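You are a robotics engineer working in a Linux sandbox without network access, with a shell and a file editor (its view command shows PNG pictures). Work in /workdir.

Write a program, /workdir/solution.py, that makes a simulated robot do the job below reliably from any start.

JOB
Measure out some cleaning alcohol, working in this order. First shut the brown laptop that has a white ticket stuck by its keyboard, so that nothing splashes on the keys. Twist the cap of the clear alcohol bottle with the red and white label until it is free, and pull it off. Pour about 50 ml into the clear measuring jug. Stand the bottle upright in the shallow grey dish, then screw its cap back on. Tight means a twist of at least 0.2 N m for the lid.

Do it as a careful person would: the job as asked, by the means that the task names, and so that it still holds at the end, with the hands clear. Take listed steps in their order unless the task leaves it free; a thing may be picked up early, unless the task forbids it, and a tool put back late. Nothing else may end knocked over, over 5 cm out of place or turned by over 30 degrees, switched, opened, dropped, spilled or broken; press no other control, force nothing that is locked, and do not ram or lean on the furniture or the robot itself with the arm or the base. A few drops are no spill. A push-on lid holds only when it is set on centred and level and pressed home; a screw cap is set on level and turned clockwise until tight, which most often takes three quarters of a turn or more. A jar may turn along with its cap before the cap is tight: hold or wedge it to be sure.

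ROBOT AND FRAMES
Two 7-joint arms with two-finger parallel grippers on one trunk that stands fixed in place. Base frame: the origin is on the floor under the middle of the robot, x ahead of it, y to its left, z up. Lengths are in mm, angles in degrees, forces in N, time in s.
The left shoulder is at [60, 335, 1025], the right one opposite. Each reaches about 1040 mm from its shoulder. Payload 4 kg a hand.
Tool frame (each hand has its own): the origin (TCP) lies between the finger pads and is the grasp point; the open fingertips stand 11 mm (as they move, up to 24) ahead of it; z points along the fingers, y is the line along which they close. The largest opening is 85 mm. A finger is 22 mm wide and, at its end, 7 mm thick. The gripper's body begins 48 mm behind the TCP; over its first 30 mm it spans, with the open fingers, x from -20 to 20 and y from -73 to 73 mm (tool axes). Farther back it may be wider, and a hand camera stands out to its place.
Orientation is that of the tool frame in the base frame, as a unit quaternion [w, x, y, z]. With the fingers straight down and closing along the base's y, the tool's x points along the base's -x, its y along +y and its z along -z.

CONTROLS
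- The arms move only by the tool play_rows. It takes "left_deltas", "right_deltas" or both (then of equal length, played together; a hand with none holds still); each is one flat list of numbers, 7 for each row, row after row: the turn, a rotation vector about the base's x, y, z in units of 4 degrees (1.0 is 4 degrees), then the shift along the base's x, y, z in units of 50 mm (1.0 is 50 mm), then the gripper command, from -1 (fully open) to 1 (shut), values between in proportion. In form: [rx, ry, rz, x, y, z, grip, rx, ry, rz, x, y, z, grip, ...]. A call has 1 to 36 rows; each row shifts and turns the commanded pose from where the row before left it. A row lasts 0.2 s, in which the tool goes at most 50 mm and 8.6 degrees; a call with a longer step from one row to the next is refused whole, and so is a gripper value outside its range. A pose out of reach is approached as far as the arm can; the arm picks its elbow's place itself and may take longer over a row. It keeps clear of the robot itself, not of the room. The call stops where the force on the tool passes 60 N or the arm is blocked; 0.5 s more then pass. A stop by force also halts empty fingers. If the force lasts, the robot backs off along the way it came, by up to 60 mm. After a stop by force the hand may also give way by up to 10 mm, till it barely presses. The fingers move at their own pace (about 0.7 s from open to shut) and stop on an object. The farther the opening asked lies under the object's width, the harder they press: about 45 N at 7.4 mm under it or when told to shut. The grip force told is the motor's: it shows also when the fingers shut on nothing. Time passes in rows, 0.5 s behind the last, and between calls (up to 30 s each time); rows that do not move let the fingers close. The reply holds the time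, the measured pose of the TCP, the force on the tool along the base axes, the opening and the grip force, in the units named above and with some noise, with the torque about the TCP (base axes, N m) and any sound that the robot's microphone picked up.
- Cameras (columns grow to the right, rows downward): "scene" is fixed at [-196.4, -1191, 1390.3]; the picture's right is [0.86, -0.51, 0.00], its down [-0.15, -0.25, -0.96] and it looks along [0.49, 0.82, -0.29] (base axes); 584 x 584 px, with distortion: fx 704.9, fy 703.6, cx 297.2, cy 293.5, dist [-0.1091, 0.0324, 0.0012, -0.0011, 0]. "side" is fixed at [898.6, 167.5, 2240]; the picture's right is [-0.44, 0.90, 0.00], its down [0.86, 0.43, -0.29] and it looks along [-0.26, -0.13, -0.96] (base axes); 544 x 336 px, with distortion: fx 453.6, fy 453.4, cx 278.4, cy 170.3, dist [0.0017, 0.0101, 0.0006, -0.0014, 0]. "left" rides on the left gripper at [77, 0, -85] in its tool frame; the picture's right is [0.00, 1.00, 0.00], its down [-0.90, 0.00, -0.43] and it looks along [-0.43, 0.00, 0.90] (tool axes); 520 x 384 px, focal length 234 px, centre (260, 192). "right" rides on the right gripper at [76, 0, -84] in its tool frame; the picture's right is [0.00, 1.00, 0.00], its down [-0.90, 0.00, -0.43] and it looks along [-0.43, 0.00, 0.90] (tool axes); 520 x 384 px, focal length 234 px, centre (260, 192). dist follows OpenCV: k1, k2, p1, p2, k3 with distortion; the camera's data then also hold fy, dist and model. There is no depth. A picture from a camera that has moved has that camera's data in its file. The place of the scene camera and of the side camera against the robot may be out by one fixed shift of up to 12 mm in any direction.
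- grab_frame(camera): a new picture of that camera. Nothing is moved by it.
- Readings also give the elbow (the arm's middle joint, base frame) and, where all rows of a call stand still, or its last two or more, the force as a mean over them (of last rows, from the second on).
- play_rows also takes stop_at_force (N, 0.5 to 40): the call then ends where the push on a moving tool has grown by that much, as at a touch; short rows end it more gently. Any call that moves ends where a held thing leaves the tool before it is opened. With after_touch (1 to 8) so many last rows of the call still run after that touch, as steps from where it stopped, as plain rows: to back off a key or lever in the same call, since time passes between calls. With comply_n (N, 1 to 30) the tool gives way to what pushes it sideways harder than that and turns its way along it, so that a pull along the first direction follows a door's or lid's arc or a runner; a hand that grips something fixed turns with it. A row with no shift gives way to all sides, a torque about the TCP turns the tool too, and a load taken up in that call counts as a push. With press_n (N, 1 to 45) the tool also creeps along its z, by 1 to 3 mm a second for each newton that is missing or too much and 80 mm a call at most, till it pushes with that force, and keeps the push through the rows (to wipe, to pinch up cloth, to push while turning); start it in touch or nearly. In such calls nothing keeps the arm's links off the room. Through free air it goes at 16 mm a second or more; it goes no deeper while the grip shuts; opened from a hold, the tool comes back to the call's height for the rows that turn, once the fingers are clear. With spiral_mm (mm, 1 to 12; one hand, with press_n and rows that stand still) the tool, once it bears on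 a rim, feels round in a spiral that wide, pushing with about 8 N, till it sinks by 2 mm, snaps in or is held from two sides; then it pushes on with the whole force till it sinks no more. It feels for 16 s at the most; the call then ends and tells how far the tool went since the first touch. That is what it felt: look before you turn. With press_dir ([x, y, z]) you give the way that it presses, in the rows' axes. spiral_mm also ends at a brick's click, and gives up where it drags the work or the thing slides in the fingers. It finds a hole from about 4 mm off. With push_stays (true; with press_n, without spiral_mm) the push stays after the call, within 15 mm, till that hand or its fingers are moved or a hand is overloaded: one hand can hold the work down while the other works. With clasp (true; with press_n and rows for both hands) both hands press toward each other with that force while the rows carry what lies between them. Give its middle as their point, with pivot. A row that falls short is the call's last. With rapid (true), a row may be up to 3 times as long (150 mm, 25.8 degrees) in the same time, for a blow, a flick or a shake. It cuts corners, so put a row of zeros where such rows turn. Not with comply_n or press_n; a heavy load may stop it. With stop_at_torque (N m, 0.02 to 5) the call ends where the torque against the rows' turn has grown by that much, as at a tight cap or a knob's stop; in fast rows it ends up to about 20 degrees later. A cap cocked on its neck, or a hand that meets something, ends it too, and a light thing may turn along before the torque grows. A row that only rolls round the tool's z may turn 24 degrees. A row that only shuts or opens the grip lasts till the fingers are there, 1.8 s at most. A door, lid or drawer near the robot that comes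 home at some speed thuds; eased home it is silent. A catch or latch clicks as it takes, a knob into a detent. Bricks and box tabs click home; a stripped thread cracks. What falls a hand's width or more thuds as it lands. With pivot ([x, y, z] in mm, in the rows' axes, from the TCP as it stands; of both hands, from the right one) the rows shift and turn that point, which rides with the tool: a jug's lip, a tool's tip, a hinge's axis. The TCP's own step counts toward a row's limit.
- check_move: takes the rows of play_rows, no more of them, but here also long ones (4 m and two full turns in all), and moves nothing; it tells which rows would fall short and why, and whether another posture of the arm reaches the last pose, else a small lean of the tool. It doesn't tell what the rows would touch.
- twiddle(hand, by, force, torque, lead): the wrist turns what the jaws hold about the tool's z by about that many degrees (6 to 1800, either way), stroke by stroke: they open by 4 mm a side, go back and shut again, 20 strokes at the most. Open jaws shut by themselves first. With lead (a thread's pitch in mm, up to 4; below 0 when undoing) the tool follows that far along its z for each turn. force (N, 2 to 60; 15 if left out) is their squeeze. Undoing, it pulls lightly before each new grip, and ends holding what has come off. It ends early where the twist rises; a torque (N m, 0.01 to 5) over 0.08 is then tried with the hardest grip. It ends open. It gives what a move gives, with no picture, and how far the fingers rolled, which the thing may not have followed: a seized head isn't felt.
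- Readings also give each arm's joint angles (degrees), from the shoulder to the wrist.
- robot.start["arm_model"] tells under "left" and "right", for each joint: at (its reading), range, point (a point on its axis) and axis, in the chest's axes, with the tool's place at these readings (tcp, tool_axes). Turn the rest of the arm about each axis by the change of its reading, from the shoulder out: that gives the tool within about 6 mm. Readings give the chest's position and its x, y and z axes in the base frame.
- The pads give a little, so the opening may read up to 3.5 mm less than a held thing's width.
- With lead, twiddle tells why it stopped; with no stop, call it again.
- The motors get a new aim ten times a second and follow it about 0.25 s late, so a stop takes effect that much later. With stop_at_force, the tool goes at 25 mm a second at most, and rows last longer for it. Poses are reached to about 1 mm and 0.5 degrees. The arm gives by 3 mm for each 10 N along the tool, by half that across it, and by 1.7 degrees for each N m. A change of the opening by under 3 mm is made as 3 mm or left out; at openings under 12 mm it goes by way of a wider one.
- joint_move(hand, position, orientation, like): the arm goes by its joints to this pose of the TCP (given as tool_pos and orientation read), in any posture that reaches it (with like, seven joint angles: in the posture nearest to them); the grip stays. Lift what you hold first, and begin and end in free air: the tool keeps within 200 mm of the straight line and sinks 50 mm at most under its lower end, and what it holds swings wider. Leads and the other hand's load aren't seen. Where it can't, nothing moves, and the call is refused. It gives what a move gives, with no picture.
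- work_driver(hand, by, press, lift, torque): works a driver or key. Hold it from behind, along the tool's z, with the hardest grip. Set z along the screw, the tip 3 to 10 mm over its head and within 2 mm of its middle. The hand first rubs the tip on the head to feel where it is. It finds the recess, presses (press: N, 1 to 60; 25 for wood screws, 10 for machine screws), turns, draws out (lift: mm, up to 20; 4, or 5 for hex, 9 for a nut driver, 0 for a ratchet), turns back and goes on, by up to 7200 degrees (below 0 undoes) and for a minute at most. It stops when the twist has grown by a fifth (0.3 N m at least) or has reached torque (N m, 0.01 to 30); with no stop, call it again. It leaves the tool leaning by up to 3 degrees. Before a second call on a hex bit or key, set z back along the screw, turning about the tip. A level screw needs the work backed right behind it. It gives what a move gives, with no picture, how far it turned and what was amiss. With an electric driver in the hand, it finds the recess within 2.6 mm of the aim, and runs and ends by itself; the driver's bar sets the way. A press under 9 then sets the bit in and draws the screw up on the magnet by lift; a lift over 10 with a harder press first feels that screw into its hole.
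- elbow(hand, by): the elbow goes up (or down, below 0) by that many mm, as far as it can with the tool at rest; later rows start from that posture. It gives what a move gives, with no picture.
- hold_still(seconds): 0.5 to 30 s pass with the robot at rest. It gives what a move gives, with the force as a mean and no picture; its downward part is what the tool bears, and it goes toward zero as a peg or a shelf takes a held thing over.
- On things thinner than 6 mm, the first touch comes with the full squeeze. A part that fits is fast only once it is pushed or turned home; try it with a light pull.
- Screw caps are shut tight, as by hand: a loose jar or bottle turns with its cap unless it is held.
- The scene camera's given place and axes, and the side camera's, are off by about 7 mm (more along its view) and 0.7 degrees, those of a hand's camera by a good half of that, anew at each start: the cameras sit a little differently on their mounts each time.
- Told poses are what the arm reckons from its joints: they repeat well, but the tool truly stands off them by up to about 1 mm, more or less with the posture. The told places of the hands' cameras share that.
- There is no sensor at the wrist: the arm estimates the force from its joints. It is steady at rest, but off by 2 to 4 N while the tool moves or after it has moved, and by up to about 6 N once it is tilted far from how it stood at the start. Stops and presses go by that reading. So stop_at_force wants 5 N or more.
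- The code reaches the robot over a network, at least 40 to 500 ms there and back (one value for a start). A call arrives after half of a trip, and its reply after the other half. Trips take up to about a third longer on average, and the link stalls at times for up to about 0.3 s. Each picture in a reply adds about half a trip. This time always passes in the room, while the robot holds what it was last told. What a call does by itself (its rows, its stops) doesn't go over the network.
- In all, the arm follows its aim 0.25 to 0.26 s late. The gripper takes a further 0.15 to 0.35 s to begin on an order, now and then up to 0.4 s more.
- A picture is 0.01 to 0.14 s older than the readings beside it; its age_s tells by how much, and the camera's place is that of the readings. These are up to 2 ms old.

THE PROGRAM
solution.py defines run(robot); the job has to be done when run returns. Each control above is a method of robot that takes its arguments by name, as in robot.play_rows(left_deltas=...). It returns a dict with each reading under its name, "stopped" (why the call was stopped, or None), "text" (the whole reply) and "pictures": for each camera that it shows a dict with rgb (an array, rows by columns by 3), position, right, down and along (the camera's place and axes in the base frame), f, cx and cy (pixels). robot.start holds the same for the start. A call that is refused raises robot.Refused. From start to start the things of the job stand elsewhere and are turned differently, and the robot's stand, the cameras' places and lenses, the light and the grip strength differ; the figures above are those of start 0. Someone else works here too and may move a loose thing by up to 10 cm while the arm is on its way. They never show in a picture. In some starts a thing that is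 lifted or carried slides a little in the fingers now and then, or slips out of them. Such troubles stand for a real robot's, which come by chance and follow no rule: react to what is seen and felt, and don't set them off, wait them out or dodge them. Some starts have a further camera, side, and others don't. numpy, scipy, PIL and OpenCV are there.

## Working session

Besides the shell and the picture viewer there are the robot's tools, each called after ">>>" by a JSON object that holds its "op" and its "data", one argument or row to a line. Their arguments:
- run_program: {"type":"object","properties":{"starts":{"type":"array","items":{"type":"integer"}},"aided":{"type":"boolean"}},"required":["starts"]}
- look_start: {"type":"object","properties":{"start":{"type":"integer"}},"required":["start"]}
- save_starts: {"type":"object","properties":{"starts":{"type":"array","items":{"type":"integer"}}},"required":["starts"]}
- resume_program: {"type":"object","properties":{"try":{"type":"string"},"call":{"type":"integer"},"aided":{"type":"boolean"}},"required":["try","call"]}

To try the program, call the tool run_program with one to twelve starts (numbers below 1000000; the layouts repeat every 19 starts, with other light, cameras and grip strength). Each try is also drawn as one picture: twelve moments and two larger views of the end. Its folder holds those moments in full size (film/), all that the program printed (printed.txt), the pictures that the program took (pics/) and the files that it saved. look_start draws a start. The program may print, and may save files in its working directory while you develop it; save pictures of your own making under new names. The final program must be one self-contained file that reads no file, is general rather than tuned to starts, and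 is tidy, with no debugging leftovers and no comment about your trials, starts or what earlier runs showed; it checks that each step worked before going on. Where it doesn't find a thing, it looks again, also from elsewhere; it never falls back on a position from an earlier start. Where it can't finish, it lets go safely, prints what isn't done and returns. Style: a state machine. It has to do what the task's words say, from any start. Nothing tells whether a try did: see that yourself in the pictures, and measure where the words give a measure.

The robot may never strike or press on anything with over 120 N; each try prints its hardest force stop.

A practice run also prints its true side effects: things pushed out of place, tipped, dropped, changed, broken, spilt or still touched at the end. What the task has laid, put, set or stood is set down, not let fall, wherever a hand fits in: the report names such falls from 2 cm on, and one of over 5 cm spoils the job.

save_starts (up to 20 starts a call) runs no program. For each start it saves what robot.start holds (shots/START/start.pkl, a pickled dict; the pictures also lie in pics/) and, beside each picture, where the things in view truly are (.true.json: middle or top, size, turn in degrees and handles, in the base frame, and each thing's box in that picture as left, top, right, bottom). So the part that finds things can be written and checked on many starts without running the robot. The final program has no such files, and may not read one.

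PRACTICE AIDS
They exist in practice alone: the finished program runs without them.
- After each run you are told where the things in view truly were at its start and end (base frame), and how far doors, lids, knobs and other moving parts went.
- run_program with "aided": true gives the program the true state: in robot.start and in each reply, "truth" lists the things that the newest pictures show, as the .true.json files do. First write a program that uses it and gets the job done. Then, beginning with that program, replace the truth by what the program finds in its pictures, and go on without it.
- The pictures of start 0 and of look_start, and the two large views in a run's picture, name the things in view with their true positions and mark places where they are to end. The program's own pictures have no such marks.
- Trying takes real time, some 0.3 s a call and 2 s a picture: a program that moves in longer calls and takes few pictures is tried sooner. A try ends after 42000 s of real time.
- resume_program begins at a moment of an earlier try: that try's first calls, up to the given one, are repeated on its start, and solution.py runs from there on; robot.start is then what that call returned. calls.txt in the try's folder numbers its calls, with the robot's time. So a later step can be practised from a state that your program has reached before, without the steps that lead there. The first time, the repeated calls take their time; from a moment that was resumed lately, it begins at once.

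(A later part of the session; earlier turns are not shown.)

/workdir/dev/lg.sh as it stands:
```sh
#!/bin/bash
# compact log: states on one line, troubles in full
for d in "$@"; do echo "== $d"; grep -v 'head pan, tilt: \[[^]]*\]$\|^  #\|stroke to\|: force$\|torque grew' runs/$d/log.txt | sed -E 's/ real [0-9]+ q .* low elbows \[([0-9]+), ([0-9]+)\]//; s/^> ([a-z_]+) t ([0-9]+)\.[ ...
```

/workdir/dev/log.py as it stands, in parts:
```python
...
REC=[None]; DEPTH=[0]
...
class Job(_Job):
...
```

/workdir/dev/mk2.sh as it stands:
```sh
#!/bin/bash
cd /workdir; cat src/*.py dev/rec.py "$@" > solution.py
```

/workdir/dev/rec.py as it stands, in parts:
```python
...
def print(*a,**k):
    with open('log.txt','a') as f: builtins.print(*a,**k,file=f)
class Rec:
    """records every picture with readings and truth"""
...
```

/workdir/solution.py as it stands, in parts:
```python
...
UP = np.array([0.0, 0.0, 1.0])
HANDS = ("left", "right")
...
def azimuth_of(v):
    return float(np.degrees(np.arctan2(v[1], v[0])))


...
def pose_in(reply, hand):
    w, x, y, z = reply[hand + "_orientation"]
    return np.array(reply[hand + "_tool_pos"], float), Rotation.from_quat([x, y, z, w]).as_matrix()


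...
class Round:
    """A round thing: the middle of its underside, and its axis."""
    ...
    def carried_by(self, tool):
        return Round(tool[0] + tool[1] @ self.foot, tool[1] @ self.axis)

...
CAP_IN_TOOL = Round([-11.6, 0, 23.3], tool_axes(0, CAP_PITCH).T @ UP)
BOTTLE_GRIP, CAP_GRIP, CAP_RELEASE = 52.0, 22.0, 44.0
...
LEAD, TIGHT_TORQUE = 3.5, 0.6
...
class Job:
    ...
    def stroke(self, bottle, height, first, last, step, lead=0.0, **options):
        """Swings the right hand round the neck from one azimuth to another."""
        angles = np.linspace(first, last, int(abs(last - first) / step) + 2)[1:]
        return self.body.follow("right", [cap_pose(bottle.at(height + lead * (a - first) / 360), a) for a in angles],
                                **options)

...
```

```bash
cd /workdir && cp old/final_c.py solution.py && r=$(ls runs | tail -1 | cut -c1-3) && N=25 W=170 dev/lg.sh $(cd runs; ls -d ${r}_*); grep -h "find_cap" runs/${r}_*/log.txt | cut -c1-110
```

```text
== 040_start274
>survey 0 >shut_lid 37 >go_to_bottle 72 >take_bottle 87 >uncap 106 >put_cap_down 172 
   TEST DROP from [ 769.2 -206.   936.6]
   [play_rows] heard: thud
put_cap_down: test drop
>recover 183 >search_cap 195 >fetch_cap 217 >put_cap_down 240 
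REFUSED joint_move it found no way there; nothing moved
>fetch_cap 276 >put_cap_down 306 >go_to_bottle 330 >take_bottle 346 >go_to_jug 365 >pour 379 >measure 396 
POUR full 73.7 from 73.7 tilt 87.6665570821839 to 60.22824467729741 held [-81.3  -0.1  19.1] [0.975, 0.0, -0.221]
>pour 398 >measure 414 
POUR full 73.7 from 60.2 tilt 87.69407511514963 to 57.482002458606544 held [-87.   -0.2  23.3] [0.96, 0.0, -0.279]
>go_to_dish 416 >stand_bottle 435 >fetch_cap 451 >set_cap 474 >tighten 506 >let_go 566 >report 573 
About 49 ml were poured.
The job is done.
>end 573 real 2531 

== 040_start275
>survey 0 >shut_lid 38 >go_to_bottle 74 >take_bottle 88 >uncap 111 >put_cap_down 185 
   TEST DROP from [ 765.9 -404.7  936.7]
   [play_rows] heard: thud
put_cap_down: test drop
>recover 197 >search_cap 210 >fetch_cap 233 >fetch_cap 248 >put_cap_down 273 
      4 REFUSED joint_move it found no way there; nothing moved
>fetch_cap 306 >put_cap_down 337 >go_to_bottle 371 >take_bottle 387 >go_to_jug 409 >pour 427 >measure 446 
POUR full 74.9 from 74.9 tilt 87.39440181295956 to 60.09927835149083 held [-83.6   0.1  19.5] [0.967, -0.0, -0.254]
>pour 449 >measure 468 
POUR full 74.9 from 60.1 tilt 86.8609948497072 to 60.09927835149083 held [-96.    0.1  25.2] [0.943, -0.0, -0.332]
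>regrip 470 >go_to_bottle 493 >take_bottle 501 >measure 523 
POUR full 74.9 from 60.1 tilt 86.8609948497072 to 58.23759129851259 held [-78.7  -0.   16.5] [0.98, -0.001, -0.197]
>go_to_dish 526 >stand_bottle 545 >fetch_cap 565 >set_cap 592 >tighten 629 >let_go 704 >report 711 
About 50 ml were poured.
The job is done.
>end 711 real 2970 

== 040_start277
>survey 0 >shut_lid 37 >go_to_bottle 74 >take_bottle 89 >uncap 112 >put_cap_down 186 
   TEST DROP from [ 764.5 -203.8  935.3]
   [play_rows] heard: thud
put_cap_down: test drop
>recover 198 >search_cap 211 >fetch_cap 236 >put_cap_down 263 >fetch_cap 295 >put_cap_down 328 >go_to_bottle 362 >take_bottle 379 >go_to_jug 401 >pour 418 >measure 435 
POUR full 73.0 from 73.0 tilt 87.8228707708555 to 58.15129995679272 held [-79.4   0.2  16.3] [0.982, -0.003, -0.19]
>pour 437 >measure 455 
POUR full 73.0 from 58.2 tilt 87.2634926250941 to 57.60775722904362 held [-79.3   0.2  16.1] [0.982, -0.003, -0.19]
>pour 457 >measure 474 
POUR full 73.0 from 57.6 tilt 87.26228037614234 to 55.9144339488404 held [-79.4   0.2  16.3] [0.982, -0.003, -0.19]
>go_to_dish 476 >stand_bottle 497 >fetch_cap 516 >set_cap 541 >tighten 578 >let_go 658 >report 666 
About 52 ml were poured.
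The job is done.
>end 666 real 3029 

== 040_start279
>survey 0 >shut_lid 38 >go_to_bottle 75 >take_bottle 89 >uncap 111 >put_cap_down 183 
   TEST DROP from [ 860.8 -351.3  935. ]
   [play_rows] heard: thud
put_cap_down: test drop
>recover 196 >search_cap 209 >go_to_bottle 233 >take_bottle 249 >go_to_jug 270 >pour 285 >measure 303 
POUR full 58.7 from 58.7 tilt 91.06220074250824 to 45.2255370306463 held [-79.   -0.   18.2] [0.979, -0.002, -0.204]
>pour 305 >measure 322 
POUR full 58.7 from 45.2 tilt 91.08541996452456 to 42.39962449320887 held [-84.1   0.   22.1] [0.965, -0.002, -0.262]
>go_to_dish 325 >stand_bottle 344 >fetch_cap 363 >set_cap 388 >tighten 424 >let_go 494 >report 502 
About 49 ml were poured.
The job is done.
>end 502 real 2229 

  #19 find_cap  R[ 768.5 -201.1  776.3] lean 180.0 err [  -2.5   -0.1 -150.7] tilt 0 intool [-35.5  -0.7 342.5
  #20 find_cap  R[ 767.1 -201.1  776.2] lean 180.0 err [  -3.9   -0.1 -150.8] tilt 0 intool [-61.6  -0.1  48. 
  #21 find_cap  R[ 682.7 -303.7  775. ] lean 90.0 err [-0.   1.3  0. ] tilt 90 intool [31.9  2.7 74.9]
  #22 find_cap  R[ 682.3 -305.2  774.8] lean 90.0 err [-0.5 -0.2 -0.2] tilt 90 intool [-16.3   0.7  86.7]
  #23 find_cap  R[ 774.1 -198.1  760.2] lean 0.0 err [ 0.1 -0.1  0.2] tilt 0 intool [-75.6  -0.3  63.1]
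  #44 find_cap  R[ 774.  -199.1  760.5] lean 0.0 err [ 0.  -1.1  0.5] tilt 0 intool [-58.2   0.3  78. ]
  #19 find_cap  R[ 859.2 -406.3  775.4] lean 90.0 err [-2.4 -0.7  7.4] tilt 180 intool [ 31.3  31.  398.4]
  #20 find_cap  R[ 854.8 -407.6  776.5] lean 180.0 err [0.8 0.4 0.5] tilt 180 intool [-58.6  -0.8  63.9]
  #21 find_cap  R[ 854.3 -407.5  776.4] lean 180.0 err [0.3 0.5 0.4] tilt 180 intool [-61.7  -0.2  49. ]
  #22 find_cap  R[ 576.  -119.8  775. ] lean 90.0 err [-0.2  0.1 -0. ] tilt 90 intool [37.1 -3.3 71.6]
  #23 find_cap  R[ 575.4 -120.7  774.9] lean 90.0 err [-0.8 -0.6 -0.1] tilt 90 intool [-15.4   1.3  87.3]
  #24 find_cap  R[ 783.9 -404.5  760.2] lean 0.0 err [-0.1  0.5  0.2] tilt 0 intool [-82.   -2.4  52.8]
  #51 find_cap  R[ 783.9 -405.1  760.5] lean 0.0 err [-0.1 -0.1  0.5] tilt 0 intool [-58.4  -0.2  78.7]
  #19 find_cap  R[ 715.1 -167.3  775.1] lean 180.0 err [-0.9  0.7 -2.9] tilt 172 intool [-55.1 -54.9 323.4]
  #20 find_cap  R[ 715.6 -168.7  775.3] lean 180.0 err [-0.4 -0.7 -2.7] tilt 172 intool [-63.2   0.8  47.7]
  #21 find_cap  R[621.4 -54.  773.4] lean 90.0 err [ 1.  -1.5 -1.6] tilt 90 intool [34.3  3.5 75.7]
  #22 find_cap  R[618.4 -52.3 773.5] lean 90.0 err [-2.   0.4 -1.5] tilt 90 intool [-17.7   0.   86.7]
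  #23 find_cap  R[ 769.7 -202.6  758.7] lean 0.0 err [-1.3 -0.6 -1.3] tilt 0 intool [-79.8   2.8  57.8]
  #47 find_cap  R[ 769.3 -203.   759. ] lean 0.0 err [-1.7 -1.  -1. ] tilt 0 intool [-58.6   0.   78.1]
  #19 find_cap  R[ 859.  -323.7  759. ] lean 0.0 err [-1.   4.3 -1. ] tilt 0 intool [-43.  -24.1 357.4]
  #40 find_cap  R[ 858.4 -327.9  759.2] lean 0.0 err [-1.6  0.1 -0.8] tilt 0 intool [-60.9   3.5  77.4]
```

```bash
cd /workdir && cat src/*.py > solution.py && python3 dev/unused.py; awk 'length>120' solution.py | wc -l; python3 -B -c "import solution; print('imports ok')"; cp solution.py old/final_d.py; rm -rf old/src_final_d; cp -r src old/src_final_d; md5sum solution.py; diff old/final_c.py solution.py; grep -c "open(\|pickle\|truth\|TEST" solution.py
```

```text
unused []
local likely_places {'plane'}
0
imports ok
af9e85b4de6a62c7ee64f3be934e7a95  solution.py
967c967
< STREAM_THROW, RIM_ROOM = 20.0, 10.0
---
> STREAM_THROW, RIM_ROOM, IN_FROM_EDGE = 20.0, 10.0, 140.0
1006a1007,1010
> def bare_places(spots):
>     return np.array([spot for spot, clutter in spots if clutter < 0.15])
> 
> 
1009c1013
<     bare = np.array([spot for spot, clutter in spots if clutter < 0.15])
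---
>     bare = bare_places(spots)
1185c1189
<     with room round it for the next grasp."""
---
>     well in from the desk's edges, with room round it for the next grasp."""
1187a1192,1195
>     corner = bare_places(spots).min(0)
> 
>     def fault(spot, clutter):
>         return 500 * clutter - 0.6 * min(*(spot - corner)[:2], IN_FROM_EDGE)
1199c1207
<         return 3 * min(free, 32) - 500 * clutter - 0.05 * abs(aside - 15) - 0.04 * detour
---
>         return 3 * min(free, 32) + 5 * min(free, 20) - fault(spot, clutter) - 0.05 * abs(aside - 15) - 0.04 * detour
1203c1211
<     choices = [(*s, aside) for s in sorted(roomy, key=lambda s: s[1])[:150] for aside in asides]
---
>     choices = [(*s, aside) for s in sorted(roomy, key=lambda s: fault(*s))[:150] for aside in asides]
1356,1357d1363
<         if self.body.pose(hand)[0][2] < self.desk + TRAVEL_HEIGHT - 35:
<             raise Trouble(f"the {hand} hand did not come up")
1359a1366,1367
>         if self.body.pose(hand)[0][2] < self.desk + TRAVEL_HEIGHT - 35:
>             raise Trouble(f"the {hand} hand did not come up")
0
```

>>> {"op": "run_program", "data": {
  "starts": [301,302,303,304,305,306,307,308,309,310,311,312]
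}}

```text
start 301: the program ran to its end; ended at 521 s after 239 calls; force stops 0; side effects: none; picture: runs/041_start301/film.png
truly, at the start (base frame, mm): ticketed laptop lid middle [759.0, 294.0, 914.0], turned to 70.0 degrees (shut 0.0, open 112.0); alcohol bottle middle [461.0, 152.0, 844.0], turned -140.0 degrees; measuring jug middle [574.0, -241.0, 832.0], turned 18.0 degrees; parts dish middle [700.0, -70.0, 766.0], turned 90.0 degrees; lid middle [461.0, 152.0, 923.0], turned -140.0 degrees
truly, at the end (base frame, mm): ticketed laptop lid middle [668.0, 292.0, 786.0], turned to -0.0 degrees (shut 0.0, open 112.0); alcohol bottle middle [699.0, -75.0, 848.0], turned -145.0 degrees; measuring jug middle [574.0, -241.0, 832.0], turned 18.0 degrees; parts dish middle [700.0, -70.0, 766.0], turned 90.0 degrees; lid middle [699.0, -75.0, 928.0], turned -75.0 degrees; mains lead middle [852.0, -170.0, 772.0]; charger lead middle [749.0, -250.0, 763.0]; ticketed laptop middle [670.0, 292.0, 770.0], turned -89.0 degrees; loose mains plug middle [964.0, -191.0, 767.0], turned -33.0 degrees; laptop charger middle [800.0, -350.0, 775.0], turned 0.0 degrees; charger tip middle [939.0, -310.0, 765.0], turned 11.0 degrees
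truly, parts that move: ticketed laptop lid turns from 0 (shut) to 112 (open) degrees: 70 at the start, -0 to 70 on the way, -0 at the end; ticketed laptop test button slides from 0 (shut) to 2 (open) mm: -0 at the start, -0 to -0 on the way, -0 at the end; right desk top drawer slides from 0 (shut) to 430 (open) mm: 0 at the start, 0 to 0 on the way, 0 at the end; right desk second drawer slides from 0 (shut) to 430 (open) mm: 0 at the start, 0 to 0 on the way, 0 at the end
tighten: no cap is seen on the bottle
About 49 ml were poured.
The job is done.

start 302: the program ran to its end; ended at 537 s after 285 calls; force stops 0; side effects: none; picture: runs/041_start302/film.png
truly, at the start (base frame, mm): ticketed laptop lid middle [859.0, 194.0, 914.0], turned to 70.0 degrees (shut 0.0, open 112.0); alcohol bottle middle [571.0, -67.0, 844.0], turned -92.0 degrees; measuring jug middle [710.0, -458.0, 832.0], turned -120.0 degrees; parts dish middle [800.0, -170.0, 766.0], turned 90.0 degrees; lid middle [571.0, -67.0, 923.0], turned -92.0 degrees
truly, at the end (base frame, mm): ticketed laptop lid middle [768.0, 192.0, 786.0], turned to -0.0 degrees (shut 0.0, open 112.0); alcohol bottle middle [800.0, -171.0, 848.0], turned -86.0 degrees; measuring jug middle [708.0, -451.0, 832.0], turned -117.0 degrees; parts dish middle [800.0, -170.0, 766.0], turned 90.0 degrees; lid middle [800.0, -171.0, 927.0], turned 12.0 degrees; mains lead middle [951.0, -270.0, 772.0]; charger lead middle [852.0, -346.0, 763.0]; ticketed laptop middle [770.0, 192.0, 770.0], turned -89.0 degrees; loose mains plug middle [1064.0, -291.0, 767.0], turned -33.0 degrees; laptop charger middle [900.0, -450.0, 775.0], turned 0.0 degrees; charger tip middle [1039.0, -410.0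, 764.0], turned 11.0 degrees
truly, parts that move: ticketed laptop lid turns from 0 (shut) to 112 (open) degrees: 70 at the start, -0 to 70 on the way, -0 at the end; ticketed laptop power button slides from 0 (shut) to 2 (open) mm: -0 at the start, -0 to -0 on the way, -0 at the end; ticketed laptop test button slides from 0 (shut) to 2 (open) mm: -0 at the start, -0 to -0 on the way, -0 at the end; right desk top drawer slides from 0 (shut) to 430 (open) mm: 0 at the start, 0 to 0 on the way, 0 at the end; right desk second drawer slides from 0 (shut) to 430 (open) mm: 0 at the start, 0 to 0 on the way, 0 at the end
fetch_cap: the cap is not in the hand
About 50 ml were poured.
The job is done.

start 303: the program ran to its end; ended at 431 s after 214 calls; force stops 0; side effects: none; picture: runs/041_start303/film.png
truly, at the start (base frame, mm): ticketed laptop lid middle [809.0, 194.0, 914.0], turned to 70.0 degrees (shut 0.0, open 112.0); alcohol bottle middle [503.0, -83.0, 844.0], turned 134.0 degrees; measuring jug middle [616.0, -449.0, 832.0], turned 113.0 degrees; parts dish middle [750.0, -170.0, 766.0], turned 90.0 degrees; lid middle [503.0, -83.0, 923.0], turned 133.0 degrees
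truly, at the end (base frame, mm): ticketed laptop lid middle [718.0, 192.0, 786.0], turned to -0.0 degrees (shut 0.0, open 112.0); alcohol bottle middle [749.0, -170.0, 848.0], turned 128.0 degrees; measuring jug middle [616.0, -449.0, 832.0], turned 113.0 degrees; parts dish middle [750.0, -170.0, 766.0], turned 90.0 degrees; lid middle [749.0, -170.0, 927.0], turned -154.0 degrees; mains lead middle [902.0, -270.0, 772.0]; charger lead middle [799.0, -350.0, 763.0]; ticketed laptop middle [720.0, 192.0, 770.0], turned -89.0 degrees; loose mains plug middle [1014.0, -291.0, 767.0], turned -33.0 degrees; laptop charger middle [850.0, -450.0, 775.0], turned 0.0 degrees; charger tip middle [989.0, -410.0, 765.0], turned 11.0 degrees
truly, parts that move: ticketed laptop lid turns from 0 (shut) to 112 (open) degrees: 70 at the start, -0 to 70 on the way, -0 at the end; ticketed laptop power button slides from 0 (shut) to 2 (open) mm: -0 at the start, -0 to -0 on the way, -0 at the end; ticketed laptop test button slides from 0 (shut) to 2 (open) mm: -0 at the start, -0 to -0 on the way, -0 at the end; right desk top drawer slides from 0 (shut) to 430 (open) mm: 0 at the start, 0 to 0 on the way, 0 at the end; right desk second drawer slides from 0 (shut) to 430 (open) mm: 0 at the start, 0 to 0 on the way, 0 at the end
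About 49 ml were poured.
The job is done.

start 304: the program ran to its end; ended at 459 s after 216 calls; force stops 0; side effects: none; picture: runs/041_start304/film.png
truly, at the start (base frame, mm): ticketed laptop lid middle [759.0, 244.0, 914.0], turned to 70.0 degrees (shut 0.0, open 112.0); alcohol bottle middle [456.0, 124.0, 844.0], turned 114.0 degrees; measuring jug middle [456.0, -427.0, 832.0], turned -122.0 degrees; parts dish middle [700.0, -120.0, 766.0], turned 90.0 degrees; lid middle [456.0, 124.0, 923.0], turned 114.0 degrees
truly, at the end (base frame, mm): ticketed laptop lid middle [668.0, 242.0, 786.0], turned to -0.0 degrees (shut 0.0, open 112.0); alcohol bottle middle [698.0, -118.0, 848.0], turned 122.0 degrees; measuring jug middle [456.0, -427.0, 832.0], turned -122.0 degrees; parts dish middle [700.0, -120.0, 766.0], turned 90.0 degrees; lid middle [698.0, -118.0, 927.0], turned -174.0 degrees; mains lead middle [852.0, -220.0, 772.0]; charger lead middle [749.0, -300.0, 763.0]; ticketed laptop middle [670.0, 242.0, 770.0], turned -89.0 degrees; loose mains plug middle [964.0, -241.0, 767.0], turned -33.0 degrees; laptop charger middle [800.0, -400.0, 775.0], turned 0.0 degrees; charger tip middle [939.0, -360.0, 765.0], turned 11.0 degrees
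truly, parts that move: ticketed laptop lid turns from 0 (shut) to 112 (open) degrees: 70 at the start, -0 to 70 on the way, -0 at the end; ticketed laptop power button slides from 0 (shut) to 2 (open) mm: -0 at the start, -0 to -0 on the way, -0 at the end; ticketed laptop test button slides from 0 (shut) to 2 (open) mm: -0 at the start, -0 to -0 on the way, -0 at the end; right desk top drawer slides from 0 (shut) to 430 (open) mm: 0 at the start, 0 to 0 on the way, 0 at the end; right desk second drawer slides from 0 (shut) to 430 (open) mm: 0 at the start, 0 to 0 on the way, 0 at the end
About 51 ml were poured.
The job is done.

start 305: the program ran to its end; ended at 526 s after 236 calls; force stops 0; side effects: none; picture: runs/041_start305/film.png
truly, at the start (base frame, mm): ticketed laptop lid middle [909.0, 144.0, 914.0], turned to 70.0 degrees (shut 0.0, open 112.0); alcohol bottle middle [686.0, -186.0, 844.0], turned 96.0 degrees; measuring jug middle [603.0, -393.0, 832.0], turned 6.0 degrees; parts dish middle [850.0, -220.0, 766.0], turned 90.0 degrees
truly, at the end (base frame, mm): ticketed laptop lid middle [818.0, 142.0, 786.0], turned to -0.0 degrees (shut 0.0, open 112.0); alcohol bottle middle [852.0, -224.0, 848.0], turned 118.0 degrees; measuring jug middle [603.0, -393.0, 832.0], turned 6.0 degrees; parts dish middle [850.0, -220.0, 766.0], turned 90.0 degrees; lid middle [852.0, -224.0, 928.0], turned 180.0 degrees; mains lead middle [1002.0, -320.0, 772.0]; charger lead middle [899.0, -400.0, 763.0]; ticketed laptop middle [820.0, 142.0, 770.0], turned -89.0 degrees; loose mains plug middle [1114.0, -341.0, 767.0], turned -33.0 degrees; laptop charger middle [950.0, -500.0, 775.0], turned 0.0 degrees; charger tip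 middle [1089.0, -460.0, 765.0], turned 11.0 degrees
truly, parts that move: ticketed laptop lid turns from 0 (shut) to 112 (open) degrees: 70 at the start, -0 to 70 on the way, -0 at the end; ticketed laptop power button slides from 0 (shut) to 2 (open) mm: -0 at the start, -0 to -0 on the way, -0 at the end; ticketed laptop test button slides from 0 (shut) to 2 (open) mm: -0 at the start, -0 to -0 on the way, -0 at the end; right desk top drawer slides from 0 (shut) to 430 (open) mm: 0 at the start, 0 to 0 on the way, 0 at the end; right desk second drawer slides from 0 (shut) to 430 (open) mm: 0 at the start, 0 to 0 on the way, 0 at the end
About 50 ml were poured.
The job is done.

start 306: the program ran to its end; ended at 422 s after 214 calls; force stops 0; side effects: none; picture: runs/041_start306/film.png
truly, at the start (base frame, mm): ticketed laptop lid middle [759.0, 194.0, 914.0], turned to 70.0 degrees (shut 0.0, open 112.0); alcohol bottle middle [457.0, 56.0, 844.0], turned 21.0 degrees; measuring jug middle [513.0, -422.0, 832.0], turned -79.0 degrees; parts dish middle [700.0, -170.0, 766.0], turned 90.0 degrees; lid middle [457.0, 56.0, 923.0], turned 21.0 degrees
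truly, at the end (base frame, mm): ticketed laptop lid middle [668.0, 192.0, 786.0], turned to -0.0 degrees (shut 0.0, open 112.0); alcohol bottle middle [698.0, -172.0, 848.0], turned 20.0 degrees; measuring jug middle [513.0, -422.0, 832.0], turned -79.0 degrees; parts dish middle [700.0, -170.0, 766.0], turned 90.0 degrees; lid middle [698.0, -172.0, 927.0], turned 80.0 degrees; mains lead middle [852.0, -270.0, 772.0]; charger lead middle [749.0, -350.0, 763.0]; ticketed laptop middle [670.0, 192.0, 770.0], turned -89.0 degrees; loose mains plug middle [964.0, -291.0, 767.0], turned -33.0 degrees; laptop charger middle [800.0, -450.0, 775.0], turned 0.0 degrees; charger tip middle [939.0, -410.0, 765.0], turned 11.0 degrees
truly, parts that move: ticketed laptop lid turns from 0 (shut) to 112 (open) degrees: 70 at the start, -0 to 70 on the way, -0 at the end; ticketed laptop power button slides from 0 (shut) to 2 (open) mm: -0 at the start, -0 to -0 on the way, -0 at the end; ticketed laptop test button slides from 0 (shut) to 2 (open) mm: -0 at the start, -0 to -0 on the way, -0 at the end; right desk top drawer slides from 0 (shut) to 430 (open) mm: 0 at the start, 0 to 0 on the way, 0 at the end; right desk second drawer slides from 0 (shut) to 430 (open) mm: 0 at the start, 0 to 0 on the way, 0 at the end
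About 50 ml were poured.
The job is done.

start 307: the program ran to its end; ended at 441 s after 209 calls; force stops 0; side effects: none; picture: runs/041_start307/film.png
truly, at the start (base frame, mm): ticketed laptop lid middle [809.0, 344.0, 914.0], turned to 70.0 degrees (shut 0.0, open 112.0); alcohol bottle middle [466.0, 130.0, 844.0], turned -39.0 degrees; measuring jug middle [579.0, -268.0, 832.0], turned 47.0 degrees; parts dish middle [750.0, -20.0, 766.0], turned 90.0 degrees; lid middle [466.0, 130.0, 923.0], turned -39.0 degrees
truly, at the end (base frame, mm): ticketed laptop lid middle [718.0, 342.0, 786.0], turned to -0.0 degrees (shut 0.0, open 112.0); alcohol bottle middle [750.0, -19.0, 848.0], turned -33.0 degrees; measuring jug middle [579.0, -268.0, 832.0], turned 47.0 degrees; parts dish middle [750.0, -20.0, 766.0], turned 90.0 degrees; lid middle [750.0, -19.0, 927.0], turned -75.0 degrees; mains lead middle [902.0, -120.0, 772.0]; charger lead middle [799.0, -200.0, 763.0]; ticketed laptop middle [720.0, 342.0, 770.0], turned -89.0 degrees; loose mains plug middle [1014.0, -141.0, 767.0], turned -33.0 degrees; laptop charger middle [850.0, -300.0, 775.0], turned 0.0 degrees; charger tip middle [989.0, -260.0, 765.0], turned 11.0 degrees
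truly, parts that move: ticketed laptop lid turns from 0 (shut) to 112 (open) degrees: 70 at the start, -0 to 70 on the way, -0 at the end; ticketed laptop power button slides from 0 (shut) to 2 (open) mm: -0 at the start, -0 to -0 on the way, -0 at the end; ticketed laptop test button slides from 0 (shut) to 2 (open) mm: -0 at the start, -0 to -0 on the way, -0 at the end; right desk top drawer slides from 0 (shut) to 430 (open) mm: 0 at the start, 0 to 0 on the way, 0 at the end; right desk second drawer slides from 0 (shut) to 430 (open) mm: 0 at the start, 0 to 0 on the way, 0 at the end
About 52 ml were poured.
The job is done.

start 308: the program ran to its end; ended at 452 s after 222 calls; force stops 0; side effects: none; picture: runs/041_start308/film.png
truly, at the start (base frame, mm): ticketed laptop lid middle [809.0, 194.0, 914.0], turned to 70.0 degrees (shut 0.0, open 112.0); alcohol bottle middle [562.0, -100.0, 844.0], turned -54.0 degrees; measuring jug middle [564.0, -447.0, 832.0], turned -144.0 degrees; parts dish middle [750.0, -170.0, 766.0], turned 90.0 degrees; lid middle [562.0, -100.0, 923.0], turned -54.0 degrees
truly, at the end (base frame, mm): ticketed laptop lid middle [718.0, 192.0, 786.0], turned to -0.0 degrees (shut 0.0, open 112.0); alcohol bottle middle [745.0, -170.0, 848.0], turned -57.0 degrees; measuring jug middle [564.0, -447.0, 832.0], turned -144.0 degrees; parts dish middle [750.0, -170.0, 766.0], turned 90.0 degrees; lid middle [745.0, -170.0, 927.0], turned 50.0 degrees; mains lead middle [902.0, -270.0, 772.0]; charger lead middle [799.0, -350.0, 763.0]; ticketed laptop middle [720.0, 192.0, 770.0], turned -89.0 degrees; loose mains plug middle [1014.0, -291.0, 767.0], turned -33.0 degrees; laptop charger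 middle [850.0, -450.0, 775.0], turned 0.0 degrees; charger tip middle [989.0, -410.0, 765.0], turned 11.0 degrees
truly, parts that move: ticketed laptop lid turns from 0 (shut) to 112 (open) degrees: 70 at the start, -0 to 70 on the way, -0 at the end; ticketed laptop power button slides from 0 (shut) to 2 (open) mm: -0 at the start, -0 to -0 on the way, -0 at the end; ticketed laptop test button slides from 0 (shut) to 2 (open) mm: -0 at the start, -0 to -0 on the way, -0 at the end; right desk top drawer slides from 0 (shut) to 430 (open) mm: 0 at the start, 0 to 0 on the way, 0 at the end; right desk second drawer slides from 0 (shut) to 430 (open) mm: 0 at the start, 0 to 0 on the way, 0 at the end
About 49 ml were poured.
The job is done.

start 309: the program ran to its end; ended at 460 s after 231 calls; force stops 0; side effects: none; picture: runs/041_start309/film.png
truly, at the start (base frame, mm): ticketed laptop lid middle [859.0, 244.0, 914.0], turned to 70.0 degrees (shut 0.0, open 112.0); alcohol bottle middle [683.0, -60.0, 844.0], turned 5.0 degrees; measuring jug middle [679.0, -321.0, 832.0], turned -126.0 degrees; parts dish middle [800.0, -120.0, 766.0], turned 90.0 degrees; lid middle [683.0, -60.0, 923.0], turned 4.0 degrees
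truly, at the end (base frame, mm): ticketed laptop lid middle [768.0, 242.0, 786.0], turned to -0.0 degrees (shut 0.0, open 112.0); alcohol bottle middle [797.0, -124.0, 848.0], turned 3.0 degrees; measuring jug middle [679.0, -321.0, 832.0], turned -126.0 degrees; parts dish middle [800.0, -120.0, 766.0], turned 90.0 degrees; lid middle [797.0, -124.0, 927.0], turned 82.0 degrees; mains lead middle [952.0, -220.0, 772.0]; charger lead middle [849.0, -300.0, 763.0]; ticketed laptop middle [770.0, 242.0, 770.0], turned -89.0 degrees; loose mains plug middle [1064.0, -241.0, 767.0], turned -33.0 degrees; laptop charger middle [900.0, -400.0, 775.0], turned 0.0 degrees; charger tip middle [1039.0, -360.0, 765.0], turned 11.0 degrees
truly, parts that move: ticketed laptop lid turns from 0 (shut) to 112 (open) degrees: 70 at the start, -0 to 70 on the way, -0 at the end; right desk top drawer slides from 0 (shut) to 430 (open) mm: 0 at the start, 0 to 0 on the way, 0 at the end; right desk second drawer slides from 0 (shut) to 430 (open) mm: 0 at the start, 0 to 0 on the way, 0 at the end
About 50 ml were poured.
The job is done.

start 310: the program ran to its end; ended at 448 s after 214 calls; force stops 0; side effects: none; picture: runs/041_start310/film.png
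truly, at the start (base frame, mm): ticketed laptop lid middle [859.0, 294.0, 914.0], turned to 70.0 degrees (shut 0.0, open 112.0); alcohol bottle middle [546.0, -43.0, 844.0], turned 178.0 degrees; measuring jug middle [722.0, -329.0, 832.0], turned 18.0 degrees; parts dish middle [800.0, -70.0, 766.0], turned 90.0 degrees; lid middle [546.0, -43.0, 923.0], turned 178.0 degrees
truly, at the end (base frame, mm): ticketed laptop lid middle [768.0, 292.0, 786.0], turned to -0.0 degrees (shut 0.0, open 112.0); alcohol bottle middle [799.0, -71.0, 848.0], turned -176.0 degrees; measuring jug middle [722.0, -329.0, 832.0], turned 18.0 degrees; parts dish middle [800.0, -70.0, 766.0], turned 90.0 degrees; lid middle [799.0, -71.0, 927.0], turned -105.0 degrees; mains lead middle [950.0, -171.0, 771.0]; charger lead middle [851.0, -244.0, 763.0]; ticketed laptop middle [770.0, 292.0, 770.0], turned -89.0 degrees; loose mains plug middle [1064.0, -191.0, 767.0], turned -33.0 degrees; laptop charger middle [900.0, -350.0, 775.0], turned 0.0 degrees; charger tip middle [1039.0, -310.0, 765.0], turned 11.0 degrees
truly, parts that move: ticketed laptop lid turns from 0 (shut) to 112 (open) degrees: 70 at the start, -0 to 70 on the way, -0 at the end; ticketed laptop power button slides from 0 (shut) to 2 (open) mm: -0 at the start, -0 to -0 on the way, -0 at the end; ticketed laptop test button slides from 0 (shut) to 2 (open) mm: -0 at the start, -0 to -0 on the way, -0 at the end; right desk top drawer slides from 0 (shut) to 430 (open) mm: 0 at the start, 0 to 0 on the way, 0 at the end; right desk second drawer slides from 0 (shut) to 430 (open) mm: 0 at the start, 0 to 0 on the way, 0 at the end
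About 47 ml were poured.
The job is done.

start 311: the program ran to its end; ended at 450 s after 230 calls; force stops 0; side effects: none; picture: runs/041_start311/film.png
truly, at the start (base frame, mm): ticketed laptop lid middle [859.0, 244.0, 914.0], turned to 70.0 degrees (shut 0.0, open 112.0); alcohol bottle middle [698.0, -58.0, 844.0], turned -165.0 degrees; measuring jug middle [542.0, -159.0, 832.0], turned -105.0 degrees; parts dish middle [800.0, -120.0, 766.0], turned 90.0 degrees; lid middle [698.0, -58.0, 923.0], turned -165.0 degrees
truly, at the end (base frame, mm): ticketed laptop lid middle [768.0, 242.0, 786.0], turned to -0.0 degrees (shut 0.0, open 112.0); alcohol bottle middle [800.0, -118.0, 848.0], turned -147.0 degrees; measuring jug middle [542.0, -159.0, 832.0], turned -105.0 degrees; parts dish middle [800.0, -120.0, 766.0], turned 90.0 degrees; lid middle [800.0, -118.0, 927.0], turned -80.0 degrees; mains lead middle [952.0, -220.0, 772.0]; charger lead middle [849.0, -300.0, 763.0]; ticketed laptop middle [770.0, 242.0, 770.0], turned -89.0 degrees; loose mains plug middle [1064.0, -241.0, 767.0], turned -33.0 degrees; laptop charger middle [900.0, -400.0, 775.0], turned 0.0 degrees; charger tip middle [1039.0, -360.0, 765.0], turned 11.0 degrees
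truly, parts that move: ticketed laptop lid turns from 0 (shut) to 112 (open) degrees: 70 at the start, -0 to 70 on the way, -0 at the end; ticketed laptop power button slides from 0 (shut) to 2 (open) mm: -0 at the start, -0 to -0 on the way, -0 at the end; ticketed laptop test button slides from 0 (shut) to 2 (open) mm: -0 at the start, -0 to -0 on the way, -0 at the end; right desk top drawer slides from 0 (shut) to 430 (open) mm: 0 at the start, 0 to 0 on the way, 0 at the end; right desk second drawer slides from 0 (shut) to 430 (open) mm: 0 at the start, 0 to 0 on the way, 0 at the end
About 51 ml were poured.
The job is done.

start 312: the program ran to its end; ended at 401 s after 216 calls; force stops 0; side effects: none; picture: runs/041_start312/film.png
truly, at the start (base frame, mm): ticketed laptop lid middle [809.0, 344.0, 914.0], turned to 70.0 degrees (shut 0.0, open 112.0); alcohol bottle middle [493.0, 25.0, 844.0], turned 3.0 degrees; measuring jug middle [563.0, -182.0, 832.0], turned 139.0 degrees; parts dish middle [750.0, -20.0, 766.0], turned 90.0 degrees; lid middle [493.0, 25.0, 923.0], turned 3.0 degrees
truly, at the end (base frame, mm): ticketed laptop lid middle [718.0, 342.0, 786.0], turned to -0.0 degrees (shut 0.0, open 112.0); alcohol bottle middle [750.0, -22.0, 848.0], turned 3.0 degrees; measuring jug middle [563.0, -182.0, 832.0], turned 139.0 degrees; parts dish middle [750.0, -20.0, 766.0], turned 90.0 degrees; lid middle [750.0, -22.0, 927.0], turned 88.0 degrees; mains lead middle [902.0, -120.0, 772.0]; charger lead middle [799.0, -200.0, 763.0]; ticketed laptop middle [720.0, 342.0, 770.0], turned -89.0 degrees; loose mains plug middle [1014.0, -141.0, 767.0], turned -33.0 degrees; laptop charger middle [850.0,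 -300.0, 775.0], turned 0.0 degrees; charger tip middle [989.0, -260.0, 765.0], turned 11.0 degrees
truly, parts that move: ticketed laptop lid turns from 0 (shut) to 112 (open) degrees: 70 at the start, -0 to 70 on the way, -0 at the end; ticketed laptop power button slides from 0 (shut) to 2 (open) mm: -0 at the start, -0 to -0 on the way, -0 at the end; ticketed laptop test button slides from 0 (shut) to 2 (open) mm: -0 at the start, -0 to -0 on the way, -0 at the end; right desk top drawer slides from 0 (shut) to 430 (open) mm: 0 at the start, 0 to 0 on the way, 0 at the end; right desk second drawer slides from 0 (shut) to 430 (open) mm: 0 at the start, 0 to 0 on the way, 0 at the end
About 47 ml were poured.
The job is done.
```

```bash
cd /workdir && md5sum solution.py old/final_d.py; c(){ sed -n "$2" runs/041_start$1/calls.txt | tr '\n' ';' | sed 's/ s play_rows/p/g; s/ s hold_still/h/g; s/ s grab_frame/G/g; s/ s check_move/c/g; s/ s joint_move/J/g'; echo; ls runs/041_start$1/pics | grep png | tail -$3 | tr '\n' ' '; echo; }; c 307 165,209p 10; c 301 165,239p 16; ls runs/041_start302/pics | grep png | tail -30 | tr '\n' ' '; cat dev/strokes.py
python3 - <<'EOF'
import cv2, glob, numpy as np
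rows=[]
for s,n in ((307,8),(301,12)):
    t=[]
    for f in sorted(glob.glob(f'runs/041_start{s}/pics/*.png'))[-n:]:
        im=cv2.resize(cv2.imread(f),(390,288)); cv2.putText(im,f'{s} '+f.split('/')[-1][:-4],(5,280),0,0.6,(0,255,255),2); t.append(im)
    rows+=[np.hstack(t[i:i+4]) for i in range(0,n,4)]
cv2.imwrite('view/tight.png',np.vstack(rows))
EOF
```

```text
af9e85b4de6a62c7ee64f3be934e7a95  solution.py
af9e85b4de6a62c7ee64f3be934e7a95  old/final_d.py
165 360.3h;166 360.5G;167 360.9G;168 363.5c;169 366.4p;170 369.1p;171 370.3h;172 370.5G;173 372.6p;174 374.5p;175 379.9p;176 381.2p;177 382.3p;178 383.5h;179 383.8G;180 387.5p;181 388.6p;182 390.4p;183 395.7p;184 397.0p;185 398.1p;186 399.4h;187 399.6G;188 403.2p;189 404.9p;190 406.9p;191 412.6p;192 414.1p;193 415.2p;194 416.4h;195 416.6G;196 422.4p;197 424.0p;198 426.0p;199 427.3p;200 428.8p;201 429.9p;202 431.1h;203 431.3G;204 432.7p;205 434.2p;206 436.7p;207 437.9h;208 438.1G;209 440.5p;
185_left.png 190_left.png 196_left.png 197_left.png 203_right.png 210_left.png 219_left.png 228_left.png 236_left.png 242_left.png 
165 377.1G;166 377.6c;167 381.6p;168 382.8h;169 383.0G;170 385.3p;171 387.0p;172 388.2h;173 388.4G;174 390.5p;175 397.8p;176 399.1h;177 399.3G;178 400.8p;179 402.6p;180 404.5p;181 406.6p;182 407.9h;183 408.2G;184 410.9G;185 411.4c;186 414.3p;187 417.1p;188 418.3h;189 418.5G;190 420.6p;191 422.8p;192 428.2p;193 429.6p;194 430.7p;195 431.9h;196 432.1G;197 436.4h;198 437.3p;199 438.6p;200 440.5p;201 449.1J;202 450.0p;203 451.2h;204 451.4G;205 457.0J;206 457.2c;207 459.6p;208 462.3p;209 463.6h;210 463.8G;211 465.8p;212 468.2p;213 473.5p;214 475.0p;215 476.1p;216 477.4h;217 477.6G;218 481.5p;219 483.2p;220 485.2p;221 491.2p;222 493.4p;223 494.5p;224 495.8h;225 496.0G;226 501.8p;227 503.5p;228 505.8p;229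 507.1p;230 508.4p;231 509.6p;232 510.8h;233 511.1G;234 512.6p;235 514.1p;236 516.6p;237 517.9h;238 518.1G;239 520.4p;
185_right.png 193_left.png 196_left.png 200_right.png 205_left.png 209_left.png 216_left.png 217_left.png 222_right.png 230_left.png 238_left.png 245_right.png 252_left.png 261_left.png 270_left.png 275_left.png 
155_right.png 160_left.png 166_left.png 172_right.png 175_left.png 178_right.png 182_left.png 186_left.png 191_right.png 209_right.png 220_right.png 228_left.png 232_left.png 235_left.png 238_left.png 243_left.png 249_right.png 257_left.png 260_left.png 264_right.png 268_left.png 273_left.png 279_left.png 280_left.png 285_right.png 293_left.png 301_left.png 310_left.png 318_left.png 324_left.png def _stroke(self,*a,**k):
    o=_Job.stroke(self,*a,**k)
    if self.body.asked['right']<30:
        L=REC[0].last; print('   stroke to az %.0f'%azimuth_of(self.body.pose("right")[1][:, 2]),'Tz',L['right_ft_torque'][2],L['left_ft_torque'][2],'F',L['right_force'],'w',L['right_grip_width'],'elbows',int(L['left_elbow'][2]),int(L['right_elbow'][2]),'q',np.round(L['right_joint angles']).astype(int).tolist())
    return o
Job.stroke=_stroke
```

View /workdir/view/tight.png

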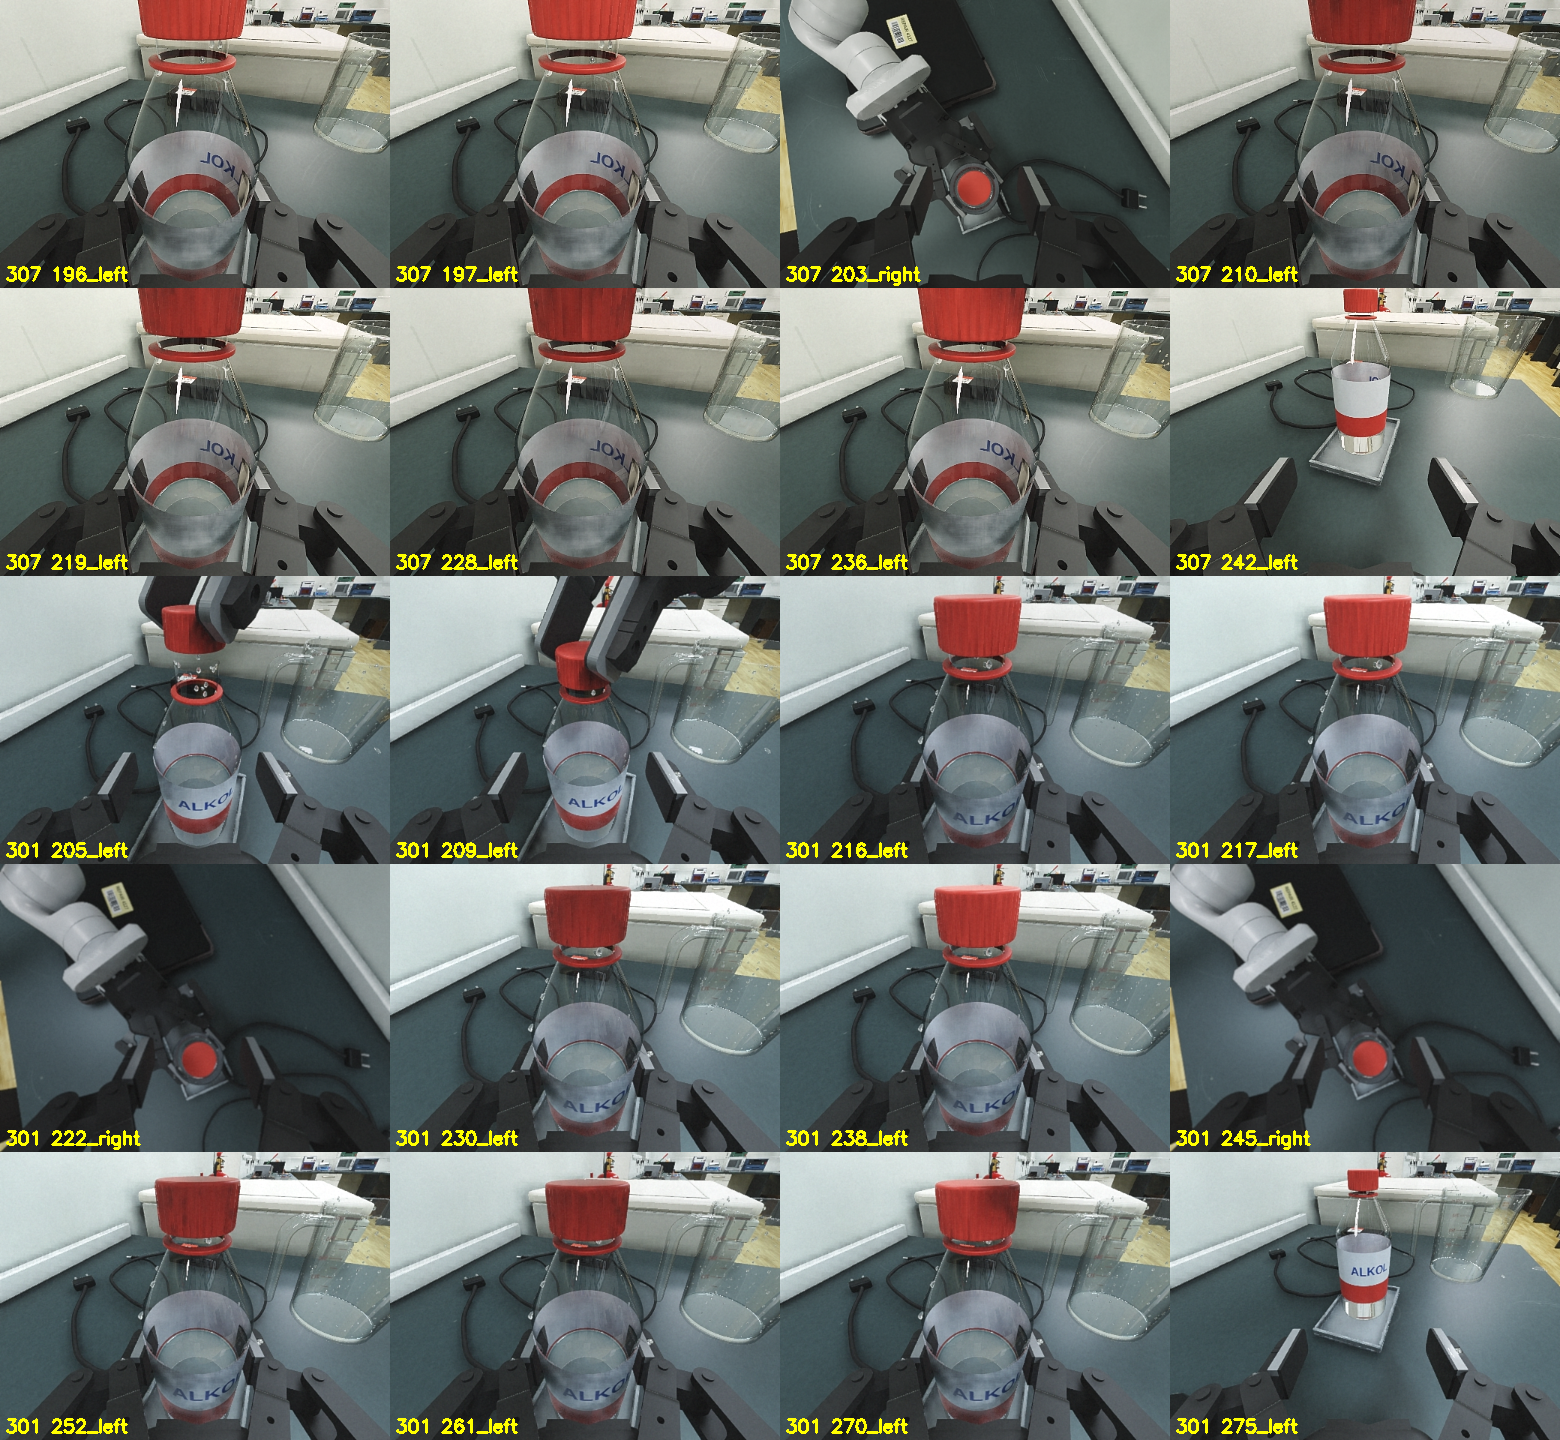

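```bash
cd /workdir && md5sum solution.py && cat > dev/p_tight.py <<'EOF'
def run(robot):
    robot.start['pictures']={h:robot.grab_frame(camera=h)['pictures'][h] for h in HANDS}
    r=REC[0]=Rec(robot)
    def show(tag):
        r.grab_frame(camera='left'); o=r.last; T=r.truth
        builtins.print(tag,'hand az %.0f'%azimuth_of(pose_in(o,'right')[1][:,2]),'Tz right',o['right_ft_torque'][2],'left',o['left_ft_torque'][2],'w',o['right_grip_width'],'cap',T['lid']['centre'],T['lid'].get('yaw'),'bottle',T['alcohol bottle'].get('yaw'))
    job=Job(r); job.body.asked['right']=CAP_GRIP; job.body.asked['left']=BOTTLE_GRIP
    show('gripped')
    pose=job.body.pose('right'); az=azimuth_of(pose[1][:,2]); cap=CAP_IN_TOOL.carried_by(pose)
    builtins.print(job.stroke(Round(cap.foot-155*UP),154.5,az,az-85,4,LEAD,stop_at_torque=TIGHT_TORQUE))
    r.hold_still(seconds=0.5); show('after')
EOF
dev/mk2.sh dev/log.py dev/p_tight.py
```

```text
af9e85b4de6a62c7ee64f3be934e7a95  solution.py
```

>>> {"op": "resume_program", "data": {
  "try": "041_start307",
  "call": 198,
  "aided": true
}}

```text
start 307: the program ran to its end; ended at 430 s after 6 calls; force stops 0; side effects: alcohol bottle is still touched; alcohol bottle/cap is still touched; picture: runs/042_start307/film.png
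truly, at the start (base frame, mm): ticketed laptop lid middle [809.0, 344.0, 914.0], turned to 70.0 degrees (shut 0.0, open 112.0); alcohol bottle middle [466.0, 130.0, 844.0], turned -39.0 degrees; measuring jug middle [579.0, -268.0, 832.0], turned 47.0 degrees; parts dish middle [750.0, -20.0, 766.0], turned 90.0 degrees; lid middle [466.0, 130.0, 923.0], turned -39.0 degrees
truly, at the end (base frame, mm): ticketed laptop lid middle [718.0, 342.0, 786.0], turned to -0.0 degrees (shut 0.0, open 112.0); alcohol bottle middle [750.0, -20.0, 848.0], turned -33.0 degrees; measuring jug middle [579.0, -268.0, 832.0], turned 47.0 degrees; parts dish middle [750.0, -20.0, 766.0], turned 90.0 degrees; lid middle [750.0, -20.0, 928.0], turned -74.0 degrees; mains lead middle [902.0, -120.0, 772.0]; charger lead middle [799.0, -200.0, 763.0]; loose mains plug middle [1014.0, -141.0, 767.0], turned -33.0 degrees; laptop charger middle [850.0, -300.0, 775.0], turned 0.0 degrees; charger tip middle [989.0, -260.0, 765.0], turned 11.0 degrees; ticketed laptop middle [720.0, 342.0, 770.0], turned -89.0 degrees
truly, parts that move: ticketed laptop lid turns from 0 (shut) to 112 (open) degrees: 70 at the start, -0 to 70 on the way, -0 at the end; ticketed laptop power button slides from 0 (shut) to 2 (open) mm: -0 at the start, -0 to -0 on the way, -0 at the end; ticketed laptop test button slides from 0 (shut) to 2 (open) mm: -0 at the start, -0 to -0 on the way, -0 at the end; right desk top drawer slides from 0 (shut) to 430 (open) mm: 0 at the start, 0 to 0 on the way, 0 at the end; right desk second drawer slides from 0 (shut) to 430 (open) mm: 0 at the start, 0 to 0 on the way, 0 at the end
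gripped hand az 69 Tz right 0.22 left 0.07 w 29.5 cap [751.0, -20.0, 928.0] -72.0 bottle -31.0
stopped in row 3 (right hand): the torque grew by the amount asked; the commanded pose is now the measured one
after hand az 64 Tz right 0.2 left 0.28 w 29.5 cap [750.0, -20.0, 928.0] -74.0 bottle -33.0
```

```bash
cd /workdir && cp old/final_d.py solution.py && md5sum solution.py
```

```text
af9e85b4de6a62c7ee64f3be934e7a95  solution.py
```

```bash
cd /workdir && md5sum solution.py old/final_d.py
```

```text
af9e85b4de6a62c7ee64f3be934e7a95  solution.py
af9e85b4de6a62c7ee64f3be934e7a95  old/final_d.py
```

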